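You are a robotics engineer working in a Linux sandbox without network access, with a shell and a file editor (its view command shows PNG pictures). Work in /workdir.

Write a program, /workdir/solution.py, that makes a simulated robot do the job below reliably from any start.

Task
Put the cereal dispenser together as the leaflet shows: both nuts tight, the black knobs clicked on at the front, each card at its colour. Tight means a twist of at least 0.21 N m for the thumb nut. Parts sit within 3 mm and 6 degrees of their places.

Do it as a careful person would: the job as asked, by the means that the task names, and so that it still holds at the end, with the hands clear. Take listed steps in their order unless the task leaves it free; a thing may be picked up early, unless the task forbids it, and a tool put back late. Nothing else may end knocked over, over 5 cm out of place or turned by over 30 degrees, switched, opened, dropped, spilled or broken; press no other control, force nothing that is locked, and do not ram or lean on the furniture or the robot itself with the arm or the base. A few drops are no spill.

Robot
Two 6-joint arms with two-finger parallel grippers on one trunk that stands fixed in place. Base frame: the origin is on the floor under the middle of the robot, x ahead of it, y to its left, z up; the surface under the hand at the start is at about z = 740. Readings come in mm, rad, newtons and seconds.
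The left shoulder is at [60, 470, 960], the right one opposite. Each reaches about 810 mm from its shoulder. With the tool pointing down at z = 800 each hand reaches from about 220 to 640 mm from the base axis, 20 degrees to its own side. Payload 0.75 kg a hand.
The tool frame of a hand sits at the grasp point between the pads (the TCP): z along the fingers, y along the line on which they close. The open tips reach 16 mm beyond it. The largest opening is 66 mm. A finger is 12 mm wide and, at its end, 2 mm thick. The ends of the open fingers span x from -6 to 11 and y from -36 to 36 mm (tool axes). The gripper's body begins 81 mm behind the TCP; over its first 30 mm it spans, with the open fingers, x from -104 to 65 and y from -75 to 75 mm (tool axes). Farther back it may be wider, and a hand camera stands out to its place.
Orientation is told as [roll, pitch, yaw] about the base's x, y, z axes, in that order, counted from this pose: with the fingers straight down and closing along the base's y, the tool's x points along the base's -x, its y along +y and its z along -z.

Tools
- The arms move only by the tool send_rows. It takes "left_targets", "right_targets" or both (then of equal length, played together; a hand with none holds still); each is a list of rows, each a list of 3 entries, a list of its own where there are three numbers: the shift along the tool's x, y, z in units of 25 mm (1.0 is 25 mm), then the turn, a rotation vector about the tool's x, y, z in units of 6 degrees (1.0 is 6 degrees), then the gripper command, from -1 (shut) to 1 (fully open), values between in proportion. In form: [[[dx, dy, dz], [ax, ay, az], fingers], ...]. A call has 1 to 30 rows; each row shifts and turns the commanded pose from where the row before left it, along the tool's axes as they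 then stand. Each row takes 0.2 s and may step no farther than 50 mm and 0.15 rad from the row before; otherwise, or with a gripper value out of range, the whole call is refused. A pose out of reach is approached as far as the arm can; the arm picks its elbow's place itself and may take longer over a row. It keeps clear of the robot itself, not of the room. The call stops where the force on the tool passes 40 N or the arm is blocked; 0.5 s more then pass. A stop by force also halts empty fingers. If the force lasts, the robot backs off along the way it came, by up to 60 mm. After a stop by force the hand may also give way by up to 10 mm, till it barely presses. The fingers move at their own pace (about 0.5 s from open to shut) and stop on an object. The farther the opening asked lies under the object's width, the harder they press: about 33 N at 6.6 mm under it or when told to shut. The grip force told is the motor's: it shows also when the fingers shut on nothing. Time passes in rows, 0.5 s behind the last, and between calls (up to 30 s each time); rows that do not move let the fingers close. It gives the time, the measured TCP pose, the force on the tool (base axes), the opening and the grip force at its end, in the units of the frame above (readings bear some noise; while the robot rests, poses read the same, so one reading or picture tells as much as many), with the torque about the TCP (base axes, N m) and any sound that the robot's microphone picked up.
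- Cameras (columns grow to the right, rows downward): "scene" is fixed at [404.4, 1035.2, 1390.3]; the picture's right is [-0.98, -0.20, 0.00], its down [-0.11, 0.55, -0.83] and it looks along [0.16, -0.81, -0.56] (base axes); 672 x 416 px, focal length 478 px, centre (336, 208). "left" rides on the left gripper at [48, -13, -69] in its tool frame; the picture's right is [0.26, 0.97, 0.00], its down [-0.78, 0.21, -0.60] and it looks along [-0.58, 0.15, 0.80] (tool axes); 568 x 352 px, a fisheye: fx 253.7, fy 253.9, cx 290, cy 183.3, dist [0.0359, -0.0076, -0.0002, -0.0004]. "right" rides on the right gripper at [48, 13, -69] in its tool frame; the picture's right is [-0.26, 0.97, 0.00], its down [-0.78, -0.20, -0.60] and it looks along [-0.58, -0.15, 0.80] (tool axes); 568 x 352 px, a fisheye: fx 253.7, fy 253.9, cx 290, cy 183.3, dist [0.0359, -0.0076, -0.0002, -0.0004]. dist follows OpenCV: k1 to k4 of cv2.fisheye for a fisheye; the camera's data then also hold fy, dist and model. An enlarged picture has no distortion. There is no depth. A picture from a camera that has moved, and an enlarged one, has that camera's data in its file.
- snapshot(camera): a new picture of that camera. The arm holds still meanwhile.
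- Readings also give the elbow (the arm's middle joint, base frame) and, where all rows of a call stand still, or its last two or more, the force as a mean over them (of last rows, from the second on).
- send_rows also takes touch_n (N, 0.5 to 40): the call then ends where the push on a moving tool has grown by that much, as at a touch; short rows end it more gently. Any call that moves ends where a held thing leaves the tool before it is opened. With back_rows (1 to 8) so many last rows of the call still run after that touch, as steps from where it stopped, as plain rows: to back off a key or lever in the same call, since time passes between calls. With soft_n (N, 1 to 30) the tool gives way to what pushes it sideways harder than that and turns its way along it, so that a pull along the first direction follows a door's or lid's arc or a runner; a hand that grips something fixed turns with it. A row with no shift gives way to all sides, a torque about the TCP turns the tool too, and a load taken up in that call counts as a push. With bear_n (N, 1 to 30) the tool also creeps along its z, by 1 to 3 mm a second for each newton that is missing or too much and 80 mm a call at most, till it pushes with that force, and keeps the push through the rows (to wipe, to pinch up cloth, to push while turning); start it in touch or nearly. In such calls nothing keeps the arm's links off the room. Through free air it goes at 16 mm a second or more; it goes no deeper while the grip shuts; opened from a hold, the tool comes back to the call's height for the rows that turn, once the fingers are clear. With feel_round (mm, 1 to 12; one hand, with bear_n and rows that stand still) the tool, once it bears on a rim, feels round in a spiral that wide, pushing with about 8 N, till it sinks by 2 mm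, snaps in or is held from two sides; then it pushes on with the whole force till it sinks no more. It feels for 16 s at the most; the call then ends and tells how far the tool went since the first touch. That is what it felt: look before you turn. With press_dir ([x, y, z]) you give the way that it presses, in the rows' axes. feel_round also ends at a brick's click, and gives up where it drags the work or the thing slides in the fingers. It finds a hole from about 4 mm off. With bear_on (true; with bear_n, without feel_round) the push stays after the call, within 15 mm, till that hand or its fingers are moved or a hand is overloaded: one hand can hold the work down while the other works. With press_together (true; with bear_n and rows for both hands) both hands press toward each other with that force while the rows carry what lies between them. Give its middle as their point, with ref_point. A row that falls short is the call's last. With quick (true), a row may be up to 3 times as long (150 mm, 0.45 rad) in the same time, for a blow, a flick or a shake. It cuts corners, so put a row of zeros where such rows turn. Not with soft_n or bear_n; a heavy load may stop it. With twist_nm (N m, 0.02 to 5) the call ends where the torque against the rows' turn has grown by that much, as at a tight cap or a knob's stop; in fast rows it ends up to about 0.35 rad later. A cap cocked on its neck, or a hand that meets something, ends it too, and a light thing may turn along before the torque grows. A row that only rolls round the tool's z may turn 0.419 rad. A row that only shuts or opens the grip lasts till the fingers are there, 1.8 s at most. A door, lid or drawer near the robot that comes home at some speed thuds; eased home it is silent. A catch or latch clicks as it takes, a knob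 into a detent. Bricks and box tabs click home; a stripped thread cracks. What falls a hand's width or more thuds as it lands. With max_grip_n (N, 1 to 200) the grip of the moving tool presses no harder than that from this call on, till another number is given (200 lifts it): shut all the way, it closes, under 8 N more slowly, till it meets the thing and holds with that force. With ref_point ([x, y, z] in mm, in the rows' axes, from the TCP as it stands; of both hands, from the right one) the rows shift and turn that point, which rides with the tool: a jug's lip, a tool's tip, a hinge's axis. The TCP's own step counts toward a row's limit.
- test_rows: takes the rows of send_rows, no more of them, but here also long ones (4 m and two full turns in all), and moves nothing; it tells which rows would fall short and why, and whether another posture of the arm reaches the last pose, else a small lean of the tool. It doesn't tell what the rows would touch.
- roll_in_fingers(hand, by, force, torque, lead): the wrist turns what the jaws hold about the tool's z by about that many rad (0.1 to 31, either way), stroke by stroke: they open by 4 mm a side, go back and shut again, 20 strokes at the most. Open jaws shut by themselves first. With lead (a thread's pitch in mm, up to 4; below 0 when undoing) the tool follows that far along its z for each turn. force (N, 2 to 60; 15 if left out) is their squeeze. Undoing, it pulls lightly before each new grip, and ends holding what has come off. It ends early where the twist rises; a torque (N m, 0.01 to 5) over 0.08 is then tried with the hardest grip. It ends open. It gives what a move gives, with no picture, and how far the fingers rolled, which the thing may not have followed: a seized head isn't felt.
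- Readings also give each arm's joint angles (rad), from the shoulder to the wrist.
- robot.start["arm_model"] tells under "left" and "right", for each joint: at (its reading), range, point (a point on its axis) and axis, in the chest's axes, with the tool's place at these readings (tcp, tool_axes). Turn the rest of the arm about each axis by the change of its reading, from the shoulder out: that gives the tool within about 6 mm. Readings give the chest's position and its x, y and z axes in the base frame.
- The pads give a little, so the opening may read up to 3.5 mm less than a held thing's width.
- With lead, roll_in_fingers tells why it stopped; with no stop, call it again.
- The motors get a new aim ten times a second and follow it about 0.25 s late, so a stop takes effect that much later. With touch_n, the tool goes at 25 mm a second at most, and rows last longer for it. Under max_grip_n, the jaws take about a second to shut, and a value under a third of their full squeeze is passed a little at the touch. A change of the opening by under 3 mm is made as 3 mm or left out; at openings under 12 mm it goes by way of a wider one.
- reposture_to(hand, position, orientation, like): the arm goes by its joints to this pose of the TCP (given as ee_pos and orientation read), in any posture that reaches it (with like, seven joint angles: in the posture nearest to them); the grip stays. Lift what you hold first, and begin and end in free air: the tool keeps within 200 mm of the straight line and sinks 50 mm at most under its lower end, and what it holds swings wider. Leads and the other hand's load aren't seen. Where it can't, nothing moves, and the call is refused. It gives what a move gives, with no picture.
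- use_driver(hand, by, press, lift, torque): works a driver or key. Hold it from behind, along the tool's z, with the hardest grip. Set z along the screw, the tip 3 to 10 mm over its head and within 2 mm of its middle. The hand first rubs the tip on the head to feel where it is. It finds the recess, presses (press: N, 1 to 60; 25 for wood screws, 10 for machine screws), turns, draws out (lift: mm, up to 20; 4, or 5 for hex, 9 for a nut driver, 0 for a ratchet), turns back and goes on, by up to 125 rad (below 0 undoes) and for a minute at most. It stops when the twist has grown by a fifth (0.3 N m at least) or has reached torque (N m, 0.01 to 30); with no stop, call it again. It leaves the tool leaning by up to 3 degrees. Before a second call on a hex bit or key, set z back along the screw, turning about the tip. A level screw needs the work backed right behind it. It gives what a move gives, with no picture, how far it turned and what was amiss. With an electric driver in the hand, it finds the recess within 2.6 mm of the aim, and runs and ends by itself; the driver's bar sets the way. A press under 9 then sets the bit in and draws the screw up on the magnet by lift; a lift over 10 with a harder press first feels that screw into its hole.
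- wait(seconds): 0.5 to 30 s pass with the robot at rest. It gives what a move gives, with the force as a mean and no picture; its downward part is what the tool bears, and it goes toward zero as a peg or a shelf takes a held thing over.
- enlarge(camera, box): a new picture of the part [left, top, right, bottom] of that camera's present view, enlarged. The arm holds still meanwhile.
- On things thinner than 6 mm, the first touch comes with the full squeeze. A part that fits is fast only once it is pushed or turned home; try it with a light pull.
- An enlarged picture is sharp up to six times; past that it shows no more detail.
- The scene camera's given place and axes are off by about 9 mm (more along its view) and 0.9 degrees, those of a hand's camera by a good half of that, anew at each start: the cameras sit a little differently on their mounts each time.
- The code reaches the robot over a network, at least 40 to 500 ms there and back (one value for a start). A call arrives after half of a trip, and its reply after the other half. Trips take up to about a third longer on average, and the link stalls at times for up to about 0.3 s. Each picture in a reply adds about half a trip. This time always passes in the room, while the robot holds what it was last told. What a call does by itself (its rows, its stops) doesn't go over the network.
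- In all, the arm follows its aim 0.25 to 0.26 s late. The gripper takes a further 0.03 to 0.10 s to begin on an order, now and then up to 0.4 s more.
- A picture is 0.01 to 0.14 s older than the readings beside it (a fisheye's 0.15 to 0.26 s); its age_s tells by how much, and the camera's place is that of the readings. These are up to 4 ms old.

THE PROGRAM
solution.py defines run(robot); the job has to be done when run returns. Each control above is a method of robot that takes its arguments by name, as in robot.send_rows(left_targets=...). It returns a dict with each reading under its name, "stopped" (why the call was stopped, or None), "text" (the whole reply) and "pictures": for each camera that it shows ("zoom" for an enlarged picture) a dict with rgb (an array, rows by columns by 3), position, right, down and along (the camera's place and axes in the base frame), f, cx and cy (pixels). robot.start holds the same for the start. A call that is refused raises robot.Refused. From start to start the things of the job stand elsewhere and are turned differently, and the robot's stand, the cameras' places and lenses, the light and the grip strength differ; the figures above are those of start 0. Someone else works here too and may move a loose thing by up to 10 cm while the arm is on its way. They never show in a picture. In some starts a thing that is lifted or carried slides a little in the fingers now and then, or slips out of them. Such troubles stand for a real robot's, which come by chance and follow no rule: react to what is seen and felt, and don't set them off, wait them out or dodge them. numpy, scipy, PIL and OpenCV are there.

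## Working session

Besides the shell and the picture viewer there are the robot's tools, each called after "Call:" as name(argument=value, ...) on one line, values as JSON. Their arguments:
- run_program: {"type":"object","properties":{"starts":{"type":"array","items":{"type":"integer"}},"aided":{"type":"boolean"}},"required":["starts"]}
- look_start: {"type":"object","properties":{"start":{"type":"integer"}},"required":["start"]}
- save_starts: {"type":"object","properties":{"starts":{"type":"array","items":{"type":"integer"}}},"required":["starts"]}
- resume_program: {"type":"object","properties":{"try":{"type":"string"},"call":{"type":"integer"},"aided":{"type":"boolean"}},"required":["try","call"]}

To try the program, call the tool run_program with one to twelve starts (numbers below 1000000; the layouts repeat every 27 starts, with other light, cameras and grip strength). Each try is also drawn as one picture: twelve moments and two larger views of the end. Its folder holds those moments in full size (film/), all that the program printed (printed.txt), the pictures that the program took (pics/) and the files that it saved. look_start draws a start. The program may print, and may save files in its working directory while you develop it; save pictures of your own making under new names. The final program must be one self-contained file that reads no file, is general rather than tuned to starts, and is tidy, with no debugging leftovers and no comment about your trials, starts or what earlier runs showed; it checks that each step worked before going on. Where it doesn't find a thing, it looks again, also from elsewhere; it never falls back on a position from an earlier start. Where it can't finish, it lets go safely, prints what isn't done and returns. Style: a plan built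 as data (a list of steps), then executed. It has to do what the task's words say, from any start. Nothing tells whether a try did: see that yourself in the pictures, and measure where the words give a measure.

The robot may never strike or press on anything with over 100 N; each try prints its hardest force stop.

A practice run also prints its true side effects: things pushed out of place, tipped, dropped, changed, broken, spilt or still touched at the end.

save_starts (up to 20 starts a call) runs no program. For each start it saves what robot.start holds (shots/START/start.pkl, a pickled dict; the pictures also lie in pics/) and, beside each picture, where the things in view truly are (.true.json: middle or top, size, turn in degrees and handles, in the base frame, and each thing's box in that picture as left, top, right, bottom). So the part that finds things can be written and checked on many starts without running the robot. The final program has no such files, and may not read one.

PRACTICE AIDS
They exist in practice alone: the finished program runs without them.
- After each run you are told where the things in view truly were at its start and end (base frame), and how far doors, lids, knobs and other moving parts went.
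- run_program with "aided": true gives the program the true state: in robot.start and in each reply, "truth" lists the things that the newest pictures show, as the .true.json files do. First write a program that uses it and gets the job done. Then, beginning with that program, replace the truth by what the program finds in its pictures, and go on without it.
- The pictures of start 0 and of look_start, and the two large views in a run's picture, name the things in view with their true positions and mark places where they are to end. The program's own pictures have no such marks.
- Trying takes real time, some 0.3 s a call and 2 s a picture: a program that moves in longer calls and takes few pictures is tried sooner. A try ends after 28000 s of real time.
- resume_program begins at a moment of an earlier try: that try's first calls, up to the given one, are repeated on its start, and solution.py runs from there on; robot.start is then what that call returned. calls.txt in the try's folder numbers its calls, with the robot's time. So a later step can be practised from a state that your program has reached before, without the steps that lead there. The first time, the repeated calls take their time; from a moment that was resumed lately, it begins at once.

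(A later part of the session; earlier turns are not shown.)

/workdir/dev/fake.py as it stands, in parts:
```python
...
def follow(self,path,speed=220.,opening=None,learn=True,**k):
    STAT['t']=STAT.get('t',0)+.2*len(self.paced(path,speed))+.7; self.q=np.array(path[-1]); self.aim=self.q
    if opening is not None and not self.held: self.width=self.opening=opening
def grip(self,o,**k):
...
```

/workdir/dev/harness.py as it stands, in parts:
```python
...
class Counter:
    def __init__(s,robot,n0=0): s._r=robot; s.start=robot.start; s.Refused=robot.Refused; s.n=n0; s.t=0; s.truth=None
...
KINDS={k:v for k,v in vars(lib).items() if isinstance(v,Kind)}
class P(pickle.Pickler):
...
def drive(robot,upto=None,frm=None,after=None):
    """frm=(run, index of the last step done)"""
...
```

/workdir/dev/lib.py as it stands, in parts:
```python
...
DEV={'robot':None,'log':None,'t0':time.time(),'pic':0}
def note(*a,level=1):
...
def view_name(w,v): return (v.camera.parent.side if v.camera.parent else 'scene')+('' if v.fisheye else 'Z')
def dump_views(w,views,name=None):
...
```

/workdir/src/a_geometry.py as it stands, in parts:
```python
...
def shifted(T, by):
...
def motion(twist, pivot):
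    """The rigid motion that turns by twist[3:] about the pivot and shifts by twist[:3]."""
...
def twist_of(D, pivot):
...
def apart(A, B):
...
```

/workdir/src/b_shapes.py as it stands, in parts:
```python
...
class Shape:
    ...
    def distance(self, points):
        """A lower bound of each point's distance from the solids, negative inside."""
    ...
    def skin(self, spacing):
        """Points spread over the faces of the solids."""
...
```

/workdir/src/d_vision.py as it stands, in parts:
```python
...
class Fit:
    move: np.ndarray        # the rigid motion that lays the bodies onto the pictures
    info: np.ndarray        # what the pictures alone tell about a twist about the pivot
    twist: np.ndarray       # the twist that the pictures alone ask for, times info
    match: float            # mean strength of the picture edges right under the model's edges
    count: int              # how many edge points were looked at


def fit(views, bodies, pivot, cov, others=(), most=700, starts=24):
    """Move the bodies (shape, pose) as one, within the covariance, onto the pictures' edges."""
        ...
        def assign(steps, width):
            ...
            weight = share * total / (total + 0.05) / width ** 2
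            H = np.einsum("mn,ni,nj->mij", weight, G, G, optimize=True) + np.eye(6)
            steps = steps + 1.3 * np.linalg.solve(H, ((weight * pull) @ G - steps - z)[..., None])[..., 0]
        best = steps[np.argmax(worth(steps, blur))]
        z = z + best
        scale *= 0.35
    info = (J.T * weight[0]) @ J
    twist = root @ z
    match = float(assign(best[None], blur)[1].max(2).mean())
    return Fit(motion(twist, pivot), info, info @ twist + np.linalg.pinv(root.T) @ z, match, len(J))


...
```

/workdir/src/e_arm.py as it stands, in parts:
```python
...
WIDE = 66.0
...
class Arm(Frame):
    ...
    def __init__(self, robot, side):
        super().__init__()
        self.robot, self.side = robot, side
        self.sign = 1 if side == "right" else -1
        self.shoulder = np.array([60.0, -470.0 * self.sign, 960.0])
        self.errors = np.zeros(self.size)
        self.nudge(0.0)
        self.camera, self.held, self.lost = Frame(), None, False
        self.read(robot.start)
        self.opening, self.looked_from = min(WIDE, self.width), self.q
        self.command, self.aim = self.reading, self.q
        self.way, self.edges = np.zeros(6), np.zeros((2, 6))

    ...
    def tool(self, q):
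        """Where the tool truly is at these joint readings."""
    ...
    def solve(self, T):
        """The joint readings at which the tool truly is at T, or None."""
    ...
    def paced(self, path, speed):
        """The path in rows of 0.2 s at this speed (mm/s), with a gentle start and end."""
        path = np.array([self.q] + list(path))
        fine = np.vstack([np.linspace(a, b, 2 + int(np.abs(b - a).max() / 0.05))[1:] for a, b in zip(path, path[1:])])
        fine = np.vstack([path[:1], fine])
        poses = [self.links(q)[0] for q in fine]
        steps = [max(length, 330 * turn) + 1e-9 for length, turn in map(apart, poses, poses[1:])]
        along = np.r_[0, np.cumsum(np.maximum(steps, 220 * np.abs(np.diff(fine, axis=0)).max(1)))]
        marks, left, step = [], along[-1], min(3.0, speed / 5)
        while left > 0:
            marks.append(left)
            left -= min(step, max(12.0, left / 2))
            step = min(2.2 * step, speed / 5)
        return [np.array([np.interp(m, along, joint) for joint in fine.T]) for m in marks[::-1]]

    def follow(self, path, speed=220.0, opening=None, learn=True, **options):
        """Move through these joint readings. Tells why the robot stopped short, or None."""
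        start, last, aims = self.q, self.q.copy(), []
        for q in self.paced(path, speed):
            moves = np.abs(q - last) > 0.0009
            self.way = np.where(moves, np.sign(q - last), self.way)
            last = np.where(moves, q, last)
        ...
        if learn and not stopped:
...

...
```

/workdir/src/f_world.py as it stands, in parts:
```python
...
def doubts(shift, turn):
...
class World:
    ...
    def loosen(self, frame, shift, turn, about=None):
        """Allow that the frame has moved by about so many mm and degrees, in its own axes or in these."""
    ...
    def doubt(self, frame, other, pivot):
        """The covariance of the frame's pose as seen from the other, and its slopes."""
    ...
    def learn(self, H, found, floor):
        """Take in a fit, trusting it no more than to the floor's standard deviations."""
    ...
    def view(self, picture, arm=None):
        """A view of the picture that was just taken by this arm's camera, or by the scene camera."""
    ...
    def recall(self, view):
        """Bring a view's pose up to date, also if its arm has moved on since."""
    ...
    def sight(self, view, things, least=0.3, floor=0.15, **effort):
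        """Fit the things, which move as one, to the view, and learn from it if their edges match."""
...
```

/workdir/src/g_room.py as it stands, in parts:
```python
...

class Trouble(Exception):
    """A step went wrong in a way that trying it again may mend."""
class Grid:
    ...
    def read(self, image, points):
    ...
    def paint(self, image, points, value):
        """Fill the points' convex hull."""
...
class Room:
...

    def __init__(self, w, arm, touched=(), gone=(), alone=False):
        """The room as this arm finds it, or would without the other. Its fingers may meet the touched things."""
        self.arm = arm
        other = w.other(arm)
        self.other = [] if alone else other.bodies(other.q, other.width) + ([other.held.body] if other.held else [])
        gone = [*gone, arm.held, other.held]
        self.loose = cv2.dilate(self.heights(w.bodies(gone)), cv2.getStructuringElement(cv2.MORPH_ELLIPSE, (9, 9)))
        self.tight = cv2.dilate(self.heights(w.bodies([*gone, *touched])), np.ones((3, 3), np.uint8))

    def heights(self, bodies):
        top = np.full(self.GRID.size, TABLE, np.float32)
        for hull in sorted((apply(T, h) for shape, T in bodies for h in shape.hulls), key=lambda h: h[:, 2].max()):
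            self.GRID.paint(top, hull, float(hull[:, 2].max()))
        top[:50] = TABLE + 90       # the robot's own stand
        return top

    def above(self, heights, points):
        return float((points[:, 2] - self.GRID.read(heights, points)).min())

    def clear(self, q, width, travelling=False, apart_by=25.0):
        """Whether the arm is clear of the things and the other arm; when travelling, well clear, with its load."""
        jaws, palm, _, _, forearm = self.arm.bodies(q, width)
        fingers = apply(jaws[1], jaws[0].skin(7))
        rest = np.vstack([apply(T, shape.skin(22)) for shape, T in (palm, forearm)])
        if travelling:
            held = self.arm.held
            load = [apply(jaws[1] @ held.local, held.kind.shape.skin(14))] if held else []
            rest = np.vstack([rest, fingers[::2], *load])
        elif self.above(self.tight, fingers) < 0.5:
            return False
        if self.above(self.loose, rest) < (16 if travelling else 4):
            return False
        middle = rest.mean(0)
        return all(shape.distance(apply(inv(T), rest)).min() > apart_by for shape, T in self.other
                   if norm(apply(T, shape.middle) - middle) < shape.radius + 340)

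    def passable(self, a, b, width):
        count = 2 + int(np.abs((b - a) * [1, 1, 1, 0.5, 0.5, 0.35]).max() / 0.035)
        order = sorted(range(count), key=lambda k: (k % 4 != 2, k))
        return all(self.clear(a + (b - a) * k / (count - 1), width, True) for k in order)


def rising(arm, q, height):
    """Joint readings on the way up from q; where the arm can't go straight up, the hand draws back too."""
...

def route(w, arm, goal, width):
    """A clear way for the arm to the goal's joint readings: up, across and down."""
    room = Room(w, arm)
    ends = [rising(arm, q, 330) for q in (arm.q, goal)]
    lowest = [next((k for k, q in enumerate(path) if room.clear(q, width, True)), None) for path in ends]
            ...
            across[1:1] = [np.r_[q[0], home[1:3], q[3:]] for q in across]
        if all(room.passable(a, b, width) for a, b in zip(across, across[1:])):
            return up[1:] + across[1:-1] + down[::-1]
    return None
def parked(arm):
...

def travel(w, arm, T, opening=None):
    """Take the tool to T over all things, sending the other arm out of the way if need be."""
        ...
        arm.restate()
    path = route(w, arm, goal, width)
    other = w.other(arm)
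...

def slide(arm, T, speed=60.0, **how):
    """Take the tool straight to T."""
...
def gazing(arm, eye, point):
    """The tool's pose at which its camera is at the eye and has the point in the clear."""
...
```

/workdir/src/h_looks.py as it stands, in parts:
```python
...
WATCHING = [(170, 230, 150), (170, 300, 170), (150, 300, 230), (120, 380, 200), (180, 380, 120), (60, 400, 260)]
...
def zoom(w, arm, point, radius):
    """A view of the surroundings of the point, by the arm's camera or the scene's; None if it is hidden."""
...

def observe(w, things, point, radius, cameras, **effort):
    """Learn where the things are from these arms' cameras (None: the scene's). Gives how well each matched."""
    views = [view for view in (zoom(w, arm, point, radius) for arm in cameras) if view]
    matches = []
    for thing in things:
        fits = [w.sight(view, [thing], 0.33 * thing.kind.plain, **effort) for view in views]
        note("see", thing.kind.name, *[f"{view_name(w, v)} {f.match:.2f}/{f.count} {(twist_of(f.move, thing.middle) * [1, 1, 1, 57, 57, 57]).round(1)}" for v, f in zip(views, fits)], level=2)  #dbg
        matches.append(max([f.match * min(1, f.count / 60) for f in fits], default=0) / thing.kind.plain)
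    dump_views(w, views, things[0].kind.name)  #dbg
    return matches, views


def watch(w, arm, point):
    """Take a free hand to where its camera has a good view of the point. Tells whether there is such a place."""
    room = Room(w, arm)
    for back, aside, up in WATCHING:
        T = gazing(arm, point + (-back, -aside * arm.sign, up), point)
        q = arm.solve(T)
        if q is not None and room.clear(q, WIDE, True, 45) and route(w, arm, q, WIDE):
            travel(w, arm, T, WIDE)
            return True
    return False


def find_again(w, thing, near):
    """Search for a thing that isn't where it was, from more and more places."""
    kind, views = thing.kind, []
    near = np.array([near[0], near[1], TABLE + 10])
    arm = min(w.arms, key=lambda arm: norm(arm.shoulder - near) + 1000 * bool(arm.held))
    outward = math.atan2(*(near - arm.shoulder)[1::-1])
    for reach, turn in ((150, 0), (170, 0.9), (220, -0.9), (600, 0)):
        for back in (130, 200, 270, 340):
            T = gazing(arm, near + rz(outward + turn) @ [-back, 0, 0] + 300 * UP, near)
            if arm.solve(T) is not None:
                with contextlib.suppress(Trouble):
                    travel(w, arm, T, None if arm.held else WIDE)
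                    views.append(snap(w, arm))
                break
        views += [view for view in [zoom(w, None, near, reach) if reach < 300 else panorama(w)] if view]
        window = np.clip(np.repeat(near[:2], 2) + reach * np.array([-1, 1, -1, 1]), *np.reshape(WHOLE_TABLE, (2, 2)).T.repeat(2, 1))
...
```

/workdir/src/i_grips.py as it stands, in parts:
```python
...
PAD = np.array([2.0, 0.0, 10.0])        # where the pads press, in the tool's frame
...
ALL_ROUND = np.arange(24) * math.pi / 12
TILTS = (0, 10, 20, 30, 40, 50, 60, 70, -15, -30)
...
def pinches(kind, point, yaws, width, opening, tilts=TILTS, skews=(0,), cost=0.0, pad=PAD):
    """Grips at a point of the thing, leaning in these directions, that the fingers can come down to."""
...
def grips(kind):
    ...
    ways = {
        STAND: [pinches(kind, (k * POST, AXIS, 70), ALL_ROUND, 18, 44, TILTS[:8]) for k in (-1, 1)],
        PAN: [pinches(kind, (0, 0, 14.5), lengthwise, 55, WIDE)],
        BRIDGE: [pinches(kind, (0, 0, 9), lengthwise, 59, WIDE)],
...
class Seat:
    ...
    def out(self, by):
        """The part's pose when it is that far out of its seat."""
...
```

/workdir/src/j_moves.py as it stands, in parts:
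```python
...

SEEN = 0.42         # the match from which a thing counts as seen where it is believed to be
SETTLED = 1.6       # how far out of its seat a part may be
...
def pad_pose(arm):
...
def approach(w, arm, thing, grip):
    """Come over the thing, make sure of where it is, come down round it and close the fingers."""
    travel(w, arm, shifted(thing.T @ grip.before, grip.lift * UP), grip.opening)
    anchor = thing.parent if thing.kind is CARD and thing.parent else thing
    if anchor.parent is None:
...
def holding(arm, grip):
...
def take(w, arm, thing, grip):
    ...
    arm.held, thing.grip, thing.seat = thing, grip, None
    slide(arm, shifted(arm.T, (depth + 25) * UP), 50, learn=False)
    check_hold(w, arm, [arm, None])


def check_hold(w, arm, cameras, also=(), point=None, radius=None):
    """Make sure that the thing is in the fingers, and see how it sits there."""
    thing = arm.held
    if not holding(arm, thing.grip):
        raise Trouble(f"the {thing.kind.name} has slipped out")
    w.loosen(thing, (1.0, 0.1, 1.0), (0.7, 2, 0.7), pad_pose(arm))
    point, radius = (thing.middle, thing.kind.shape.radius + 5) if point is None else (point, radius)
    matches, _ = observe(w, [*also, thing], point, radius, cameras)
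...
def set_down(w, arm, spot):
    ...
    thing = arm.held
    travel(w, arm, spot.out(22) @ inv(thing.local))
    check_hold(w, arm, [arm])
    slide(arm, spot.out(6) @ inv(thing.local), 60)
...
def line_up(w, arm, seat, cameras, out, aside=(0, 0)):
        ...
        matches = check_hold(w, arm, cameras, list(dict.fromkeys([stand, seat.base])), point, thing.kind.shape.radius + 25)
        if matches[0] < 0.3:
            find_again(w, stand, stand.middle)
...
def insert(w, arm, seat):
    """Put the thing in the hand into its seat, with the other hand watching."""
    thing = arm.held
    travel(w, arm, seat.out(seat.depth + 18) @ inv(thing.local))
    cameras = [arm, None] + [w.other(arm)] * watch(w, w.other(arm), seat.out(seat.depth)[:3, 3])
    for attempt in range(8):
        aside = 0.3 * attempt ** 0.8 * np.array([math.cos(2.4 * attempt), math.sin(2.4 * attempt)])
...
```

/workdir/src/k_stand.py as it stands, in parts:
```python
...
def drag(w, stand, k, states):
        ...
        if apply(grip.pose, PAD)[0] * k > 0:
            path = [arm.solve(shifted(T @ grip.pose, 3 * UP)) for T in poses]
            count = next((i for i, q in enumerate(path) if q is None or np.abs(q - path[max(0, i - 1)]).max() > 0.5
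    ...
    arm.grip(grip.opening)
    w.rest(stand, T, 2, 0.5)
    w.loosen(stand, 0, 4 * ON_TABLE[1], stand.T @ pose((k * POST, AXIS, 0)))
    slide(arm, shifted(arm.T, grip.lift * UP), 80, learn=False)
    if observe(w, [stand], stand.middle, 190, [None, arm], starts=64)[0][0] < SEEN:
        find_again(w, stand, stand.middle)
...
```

View /tmp/a.png

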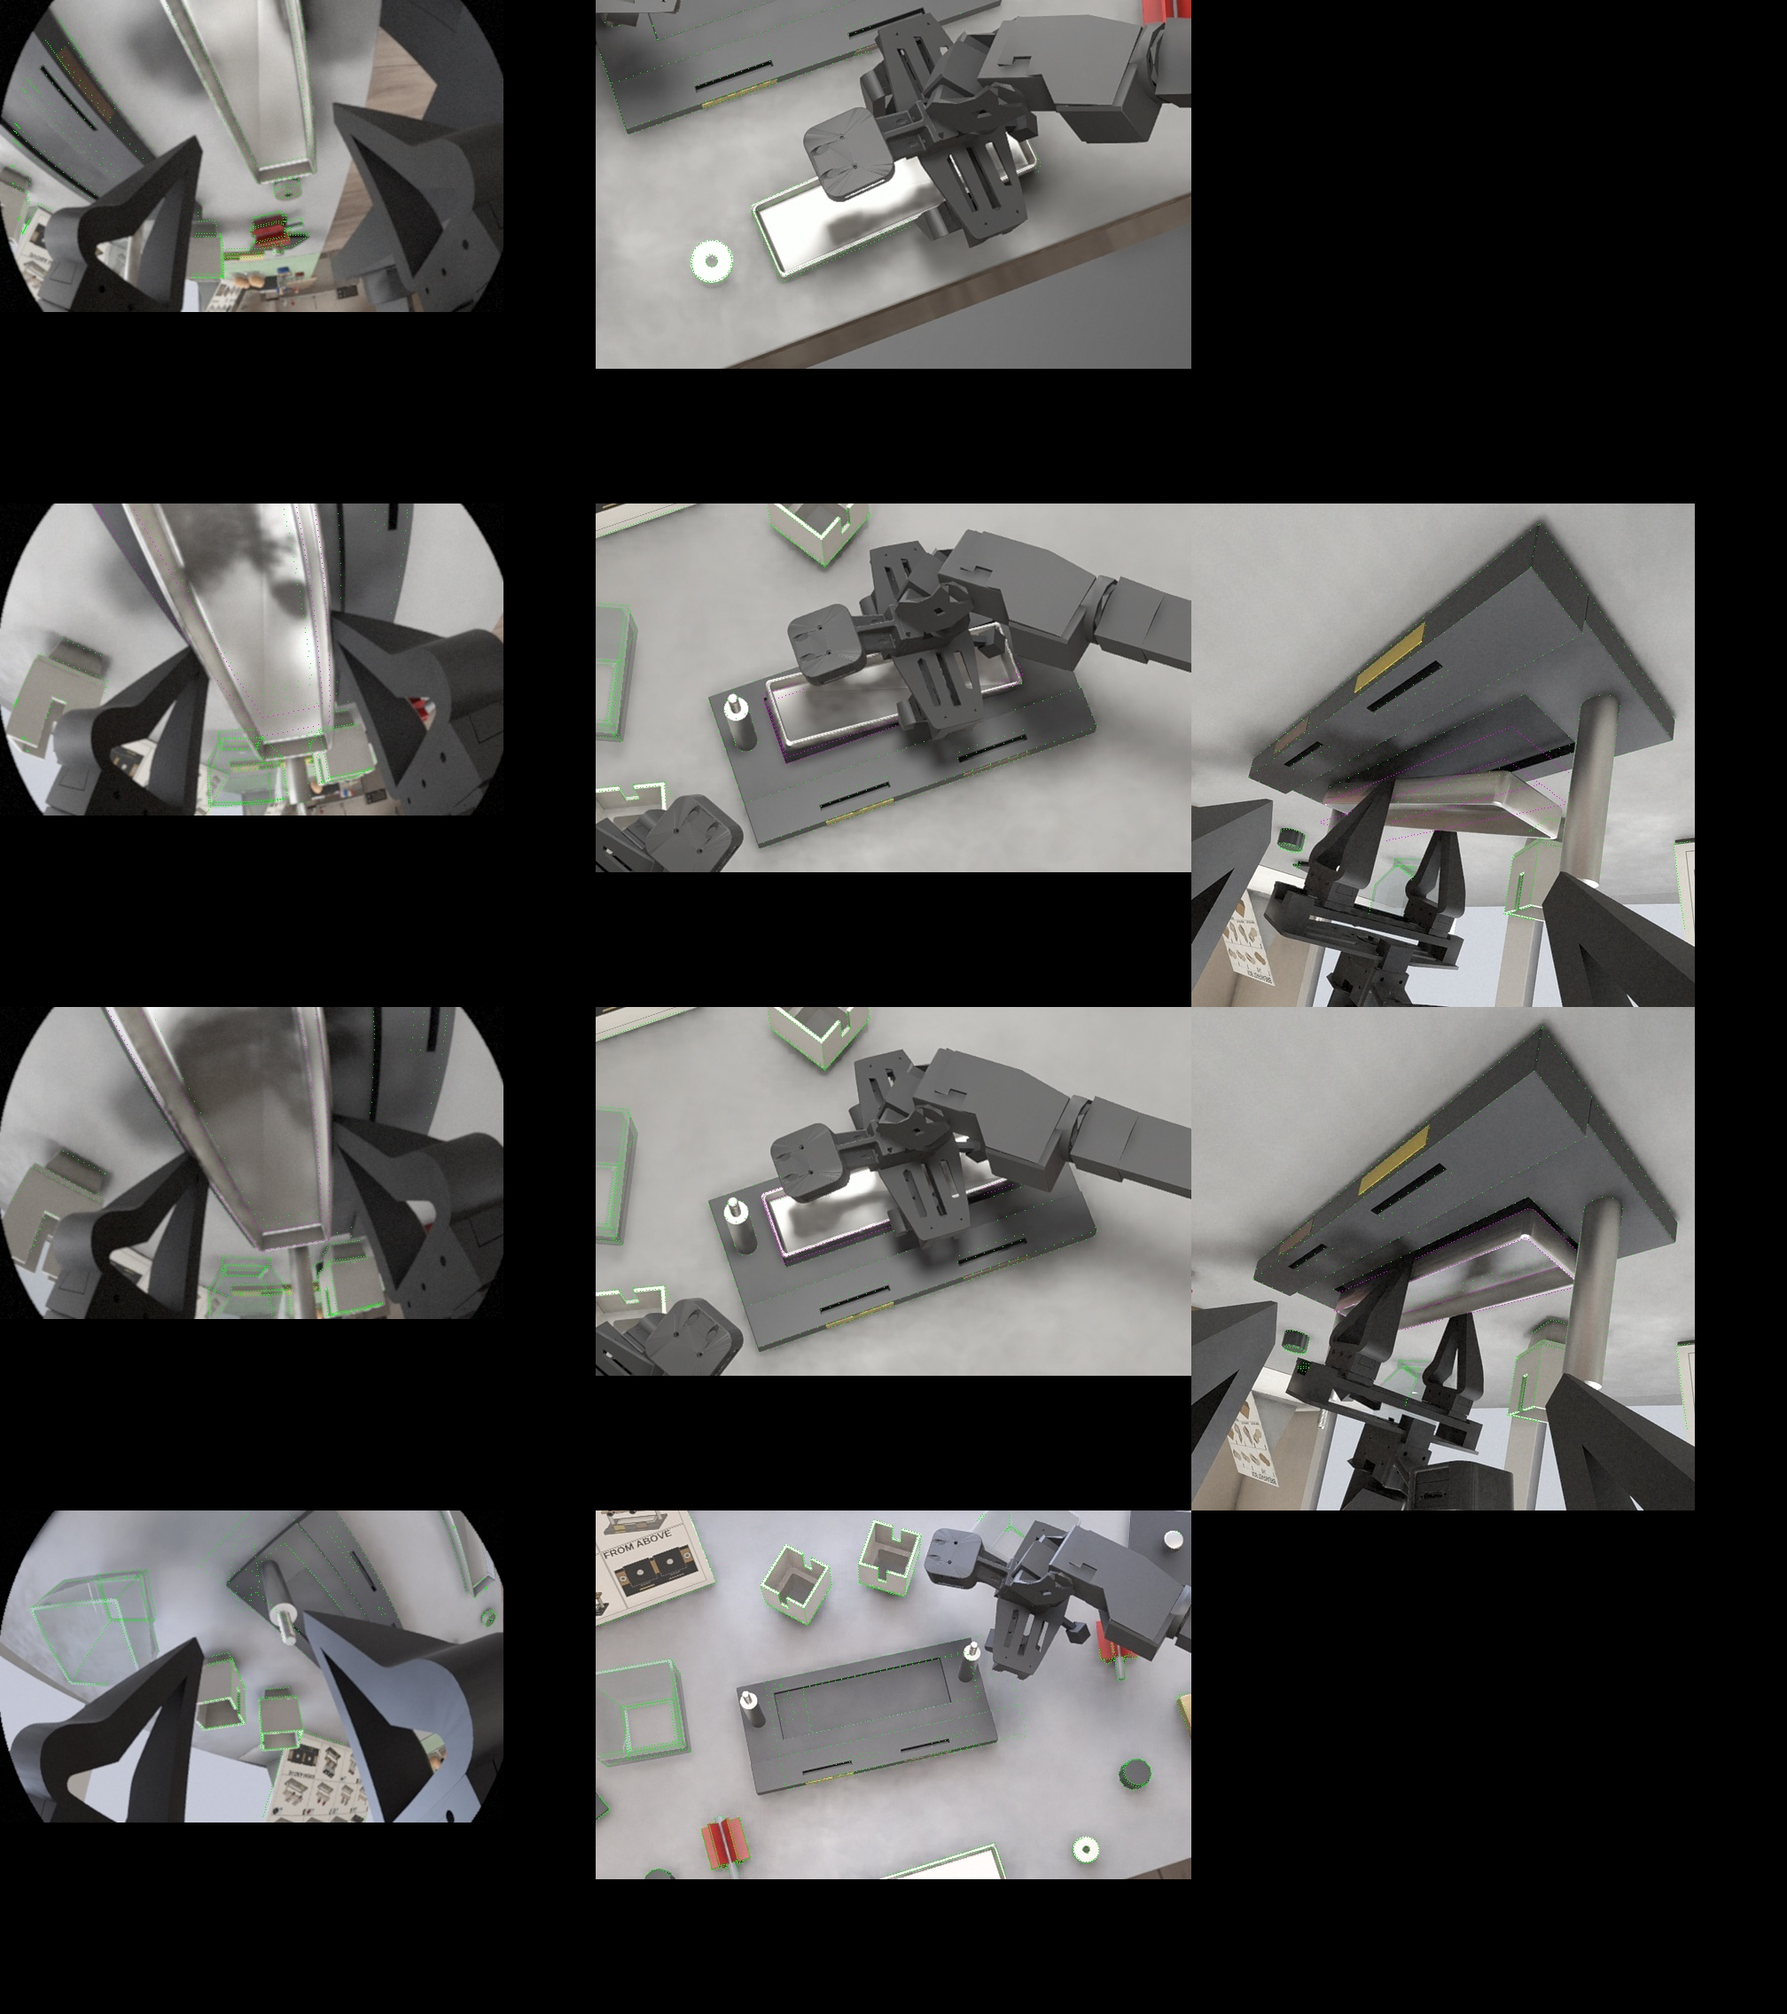

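```bash
cd /workdir; ls runs/014_start39/pics | sed -n '30,36p'; du -sh runs; df -h /workdir | tail -1; python - <<'E'
p='src/g_room.py'; s=open(p).read()
i=s.index("    def __init__(self, w, arm, touched=()"); j=s.index("def rising(")
s=s[:i]+'''    def __init__(self, w, arm, touched=(), gone=(), alone=False):
        """The room as this arm finds it, or would without the other. Its fingers may meet the touched things."""
        self.arm, self.other = arm, []
        other = w.other(arm)
        if not alone:
            self.expect(other, other.q)
        gone = [*gone, arm.held, other.held]
        self.loose = cv2.dilate(self.heights(w.bodies(gone)), cv2.getStructuringElement(cv2.MORPH_ELLIPSE, (9, 9)))
        self.tight = cv2.dilate(self.heights(w.bodies([*gone, *touched])), np.ones((3, 3), np.uint8))

    def expect(self, other, q):
        """Also keep clear of the other arm at these joint readings."""
        self.other += other.bodies(q, other.width)
        if other.held:
            self.other.append((other.held.kind.shape, other.tool(q) @ other.held.local))

    def heights(self, bodies):
        top = np.full(self.GRID.size, TABLE, np.float32)
        for hull in sorted((apply(T, h) for shape, T in bodies for h in shape.hulls), key=lambda h: h[:, 2].max()):
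            self.GRID.paint(top, hull, float(hull[:, 2].max()))
        top[:50] = TABLE + 90       # the robot's own stand
        return top

    def above(self, heights, points):
        return float((points[:, 2] - self.GRID.read(heights, points)).min())

    def points(self, q, width):
        """Points on the fingers, on the palm and forearm, and on the load."""
        jaws, palm, _, _, forearm = self.arm.bodies(q, width)
        held = self.arm.held
        return (apply(jaws[1], jaws[0].skin(7)), np.vstack([apply(T, shape.skin(22)) for shape, T in (palm, forearm)]),
                apply(jaws[1] @ held.local, held.kind.shape.skin(14)) if held else np.zeros((0, 3)))

    def leeway(self, q, width):
        """How far the arm is from the other one, at least; up to 100."""
        fingers, rest, load = self.points(q, width)
        points = np.vstack([fingers[::4], rest, load])
        distances = [100.0]
        for shape, T in self.other:
            near = points[norm(points - apply(T, shape.middle), axis=1) < shape.radius + 100]
            distances += [float(shape.distance(apply(inv(T), near)).min())] if len(near) else []
        return min(distances)

    def clear(self, q, width, travelling=False):
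        """Whether the arm is clear of the things; when travelling, well clear, with its load."""
        fingers, rest, load = self.points(q, width)
        if travelling:
            return self.above(self.loose, np.vstack([rest, fingers[::2], load])) >= 16
        return self.above(self.tight, fingers) >= 0.5 and self.above(self.loose, rest) >= 4

    def passable(self, a, b, width, leeway):
        count = 2 + int(np.abs((b - a) * [1, 1, 1, 0.5, 0.5, 0.35]).max() / 0.035)
        path = [a + (b - a) * k / (count - 1) for k in sorted(range(count), key=lambda k: (k % 4 != 2, k))]
        return all(self.clear(q, width, True) and self.leeway(q, width) >= leeway for q in path)


'''+s[j:]
s=s.replace('''def route(w, arm, goal, width):
    """A clear way for the arm to the goal's joint readings: up, across and down."""
    room = Room(w, arm)
''','''def route(w, arm, goal, width, leeway=LEEWAY):
    """A clear way for the arm to the goal's joint readings: up, across and down."""
    room = Room(w, arm)
    if room.leeway(goal, width) < leeway:
        return None
    leeway = min(leeway, room.leeway(arm.q, width)) - 4
''')
s=s.replace("""        if all(room.passable(a, b, width) for a, b in zip(across, across[1:])):
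""","""        if (all(room.passable(a, b, width, leeway) for a, b in zip(across, across[1:]))
                and all(room.leeway(q, width) >= leeway for q in up + down)):
""")
s=s.replace('''class Trouble(Exception):''','''LEEWAY = 55.0       # what the arms keep between them


class Trouble(Exception):''').replace("---\n\n\nLEEWAY","---\n\nLEEWAY")
s=s.replace('''def travel(w, arm, T, opening=None):''','''def travel(w, arm, T, opening=None, leeway=LEEWAY):''')
s=s.replace("path = route(w, arm, goal, width)","path = route(w, arm, goal, width, leeway)")
s=s.replace('''def slide(arm''','''def make_room(w, arm, path):
    """Send the other arm away if it is near where this one is to go."""
    room, other = Room(w, arm), w.other(arm)
    if min(room.leeway(q, WIDE) for q in path) < LEEWAY:
        travel(w, other, parked(other))


def slide(arm''')
open(p,'w').write(s)

p='src/d_vision.py'; s=open(p).read()
s=s.replace("""    count: int              # how many edge points were looked at
""","""    count: int              # how many edge points were looked at
    firm: float = 0.0       # the match of those edges that fix the worst matched direction
""")
s=s.replace("""    match = float(assign(best[None], blur)[1].max(2).mean())
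    return Fit(motion(twist, pivot), info, info @ twist + np.linalg.pinv(root.T) @ z, match, len(J))
""","""    under = assign(best[None], blur)[1].max(2)[0]
    shares = np.square(J[:, :3] / (norm(J[:, :3], axis=1, keepdims=True) + 1e-9) @ bodies[0][1][:3, :3]).T
    firm = ((shares @ under + 4 * under.mean()) / (shares.sum(1) + 4)).min()
    return Fit(motion(twist, pivot), info, info @ twist + np.linalg.pinv(root.T) @ z, float(under.mean()), len(J), float(firm))
""")
open(p,'w').write(s)

p='src/h_looks.py'; s=open(p).read()
i=s.index("def observe("); j=s.index("def find_again(")
s=s[:i]+'''def observe(w, things, point, radius, cameras, **effort):
    """Learn where the things are from these arms' cameras (None: the scene's). Gives how well each matched."""
    views = [view for view in (zoom(w, arm, point, radius) for arm in cameras) if view]
    keep_case(w, things, views)  #dbg
    matches = [locate(w, thing, views, **effort) for thing in things]
    dump_views(w, views, things[0].kind.name)  #dbg
    return matches, views


def locate(w, thing, views, **effort):
    """Fit the thing to all the views at once, then learn from each. Gives how well it matched."""
    pivot, least = thing.middle, 0.33 * thing.kind.plain
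    cov, H = w.doubt(thing, thing.parent, pivot)
    floor = doubts(0.8, 0.8 / thing.kind.shape.radius / DEG)
    together = fit([w.recall(view) for view in views], [thing.body], pivot, 1.5 * cov + np.diag(floor ** 2),
                   w.bodies([thing]), most=400, **effort)
    if together.match >= least and together.count >= 20:
        w.learn(H, together, 2 * floor)
    fits = [w.sight(view, [thing], least, starts=8) for view in views]
    note("see", thing.kind.name, f"all {together.match:.2f} {together.firm:.2f} {(twist_of(together.move, pivot) * [1, 1, 1, 57, 57, 57]).round(1)}", *[f"{view_name(w, v)} {f.match:.2f} {f.firm:.2f}/{f.count} {(twist_of(f.move, pivot) * [1, 1, 1, 57, 57, 57]).round(1)}" for v, f in zip(views, fits)], level=2)  #dbg
    return sum(found.firm * found.count for found in fits) / (10 + sum(found.count for found in fits)) / thing.kind.plain


def watch(w, arm, point, busy=None):
    """Take a free hand to where its camera sees the point, clear of where the other is to be. Tells if it could."""
    room = Room(w, arm, alone=True)
    if busy is not None:
        room.expect(w.other(arm), busy)
    for back, aside, up in WATCHING:
        T = gazing(arm, point + (-back, -aside * arm.sign, up), point)
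        q = arm.solve(T)
        if q is not None and room.clear(q, WIDE, True) and room.leeway(q, WIDE) > LEEWAY + 10:
            if busy is None or route(w, arm, q, WIDE):
                travel(w, arm, T, WIDE)
                return True
    return False


'''+s[j:]
open(p,'w').write(s)

p='src/j_moves.py'; s=open(p).read()
s=s.replace("""    travel(w, arm, seat.out(seat.depth + 18) @ inv(thing.local))
    cameras = [arm, None] + [w.other(arm)] * watch(w, w.other(arm), seat.out(seat.depth)[:3, 3])
""","""    watching = watch(w, w.other(arm), seat.out(seat.depth)[:3, 3], arm.solve(seat.T @ thing.grip.pose))
    travel(w, arm, seat.out(seat.depth + 18) @ inv(thing.local))
    cameras = [arm, None] + [w.other(arm)] * watching
""")
s=s.replace("""    travel(w, arm, shifted(thing.T @ grip.before, grip.lift * UP), grip.opening)
""","""    make_room(w, arm, [arm.solve(thing.T @ grip.before)])
    travel(w, arm, shifted(thing.T @ grip.before, grip.lift * UP), grip.opening)
""")
s=s.replace("""    travel(w, arm, spot.out(22) @ inv(thing.local))
""","""    make_room(w, arm, [arm.solve(spot.T @ thing.grip.pose)])
    travel(w, arm, spot.out(22) @ inv(thing.local))
""")
s=s.replace("""    slide(arm, shifted(arm.T, (depth + 25) * UP), 50, learn=False)
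    check_hold(w, arm, [arm, None])
""","""    slide(arm, shifted(arm.T, (depth + 25) * UP), 50, learn=False)
    check_hold(w, arm, [arm, None])
""")
s=s.replace("""    if not holding(arm, thing.grip):
        raise Trouble(f"the {thing.kind.name} has slipped out")
    w.loosen(thing, (1.0, 0.1, 1.0), (0.7, 2, 0.7), pad_pose(arm))
""","""    if not holding(arm, thing.grip):
        raise Trouble(f"the {thing.kind.name} has slipped out")
    w.loosen(thing, (1.5, 0.1, 1.5), (0.7, 3.5, 0.7), pad_pose(arm))
""")
s=s.replace("SEEN = 0.42 ","SEEN = 0.33 ").replace("if matches[0] < 0.3:","if matches[0] < 0.25:")
open(p,'w').write(s)

p='src/i_grips.py'; s=open(p).read()
s=s.replace("pinches(kind, (k * POST, AXIS, 70), ALL_ROUND, 18, 44, TILTS[:8])","pinches(kind, (k * POST, AXIS, z), ALL_ROUND, 18, 48, tilts, pad=PAD / 2 - (0, 0, 1))\n                ").replace("for k in (-1, 1)],\n        PAN","for k in (-1, 1) for z, tilts in ((40, (40, 50)), (60, (60, 70)))],\n        PAN").replace("\n                 for k","\n                for k")
open(p,'w').write(s)

p='src/k_stand.py'; s=open(p).read()
i=s.index("    other = w.other(arm)\n    room = Room"); j=s.index("    w.rest(stand, T, 2, 0.5)")
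s=s[:i]+'''    make_room(w, arm, path[::3] + path[-1:])
    approach(w, arm, stand, grip)
    note("drag", k, arm.side, len(path), states[0] * [1, 1, 57], states[len(path) - 1] * [1, 1, 57])  #dbg
    length = apart(arm.tool(path[0]), arm.tool(path[-1]))[0]
    lag = np.zeros(6)
    for piece in [path[:1]] + np.array_split(path[1:], min(len(path) - 1, 1 + length // 35)) + [path[-1:]]:
        if arm.follow(piece + lag, 60, learn=False, start=arm.goal):
            break
        lag = np.clip(lag + 0.8 * (piece[-1] - arm.q), -0.07, 0.07)
        note("  dragging", (twist_of(arm.T @ inv(arm.tool(piece[-1])), arm.T[:3, 3]) * [1, 1, 1, 57, 57, 57]).round(1), (1000 * lag).round(), arm.force, arm.width)  #dbg
    else:
        arm.follow([arm.solve(shifted(arm.T, (poses[0] @ grip.pose - arm.T)[2, 3] * UP))], 30, learn=False, start=arm.goal)
    T = arm.T @ inv(grip.pose)
    arm.grip(grip.opening)
    note("  let go", (twist_of(arm.T @ inv(T @ grip.pose), arm.T[:3, 3]) * [1, 1, 1, 57, 57, 57]).round(1))  #dbg
'''+s[j:]
s=s.replace("shifted(T @ grip.pose, 3 * UP)","shifted(T @ grip.pose, 4 * UP)").replace("w.rest(stand, T, 2, 0.5)","w.rest(stand, T, 5, 0.5)").replace("w.loosen(stand, 0, 4 * ON_TABLE[1]","w.loosen(stand, 0, 5 * ON_TABLE[1]").replace("[0][0] < SEEN:","[0][0] < 0.45:")
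open(p,'w').write(s)

p='src/e_arm.py'; s=open(p).read()
s=s.replace("self.command, self.aim = self.reading, self.q","self.command, self.aim, self.goal = self.reading, self.q, self.q")
s=s.replace("""        path = np.array([self.q] + list(path))
        fine""","""        fine""")
s=s.replace("""    def follow(self, path, speed=220.0, opening=None, learn=True, **options):
        \"\"\"Move through these joint readings. Tells why the robot stopped short, or None.\"\"\"
        start, last, aims = self.q, self.q.copy(), []
        for q in self.paced(path, speed):
""","""    def follow(self, path, speed=220.0, opening=None, learn=True, start=None, **options):
        \"\"\"Move through these joint readings. Tells why the robot stopped short, or None.\"\"\"
        start = last = self.q if start is None else start
        self.goal, aims = path[-1], []
        for q in self.paced(np.array([start, *path]), speed):
""")
open(p,'w').write(s)

p='dev/fake.py'; s=open(p).read()
s=s.replace("self.paced(path,speed)","self.paced(np.array([self.q,*path]),speed)").replace("self.aim=self.q","self.aim=self.goal=self.q")
open(p,'w').write(s)
E
cat >> dev/lib.py <<'E'
def keep_case(w,things,views):
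    if DEV.get('case'): DEV['case'](w,things,views)
E
cat >> dev/harness.py <<'E'
def _case(w,things,views):
    for v in views:
        a=v.camera.parent
        if a and v.fisheye:
            d=apart(v.told,a.reading@w.mounts[a.side])
            if d[0]>.4: note('CREEP',a.side,round(d[0],2),round(d[1]*57,2),v.picture.get('age_s'))
    if not os.path.exists('/workdir/dev/KEEP'): return
    V=[(dict(v.picture,rgb=cv2.imencode('.jpg',v.rgb,[cv2.IMWRITE_JPEG_QUALITY,98,cv2.IMWRITE_JPEG_SAMPLING_FACTOR,cv2.IMWRITE_JPEG_SAMPLING_FACTOR_444])[1]),v.camera.parent) for v in views]
    P(open(f'case_{w.robot.n:04d}.pkl','wb')).dump((w,things,V))
lib.DEV['case']=_case
def case(f):
    class U(pickle.Unpickler):
        def persistent_load(s,i): return None if i=='robot' else KINDS[i]
    w,things,V=U(open(f,'rb')).load()
    return w,things,[w.view(dict(p,rgb=cv2.imdecode(p['rgb'],1)),a) for p,a in V]
_send=Arm.send
def _logged(s,rows,**o):
    q0=s.q; aim=s.aim; r=_send(s,rows,**o)
    pickle.dump(dict(n=s.robot.n,side=s.side,rows=len(rows),q0=q0,q=s.q,aim=aim,goal=s.goal,way=s.way.copy(),edges=s.edges.copy(),force=s.force,torque=s.reply[s.side+'_torque'],held=s.held and s.held.kind.name,by=[f.name for f in traceback.extract_stack()[-6:-1]],stopped=r,o=o),open('moves.pkl','ab'))
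    return r
Arm.send=_logged
def moves(d):
    f=open(f'/workdir/runs/{d}/moves.pkl','rb'); out=[]
    while True:
        try: out.append(pickle.load(f))
        except EOFError: return out
E
touch dev/KEEP; cd dev; python fake.py 6 12 | cut -c1-200; cat > ../solution.py <<'E'
import sys
sys.path.insert(0,'/workdir/dev')
from harness import *
def run(robot):
    drive(robot,4)
E
```

```text
022_left.png
024_left.json
024_left.png
028_left.json
028_left.png
032_zoom.json
032_zoom.png
1.2G	runs
/dev/vda        252G  2.9G   79G   4% /
6 ok | drags 4 aside ['bridge', 'wheel', 'knob'] | staged [] max 2.2 6 s cpu 482 s
12 ok | drags 2 aside ['bridge'] | staged [] max 4.9 4 s cpu 400 s
```

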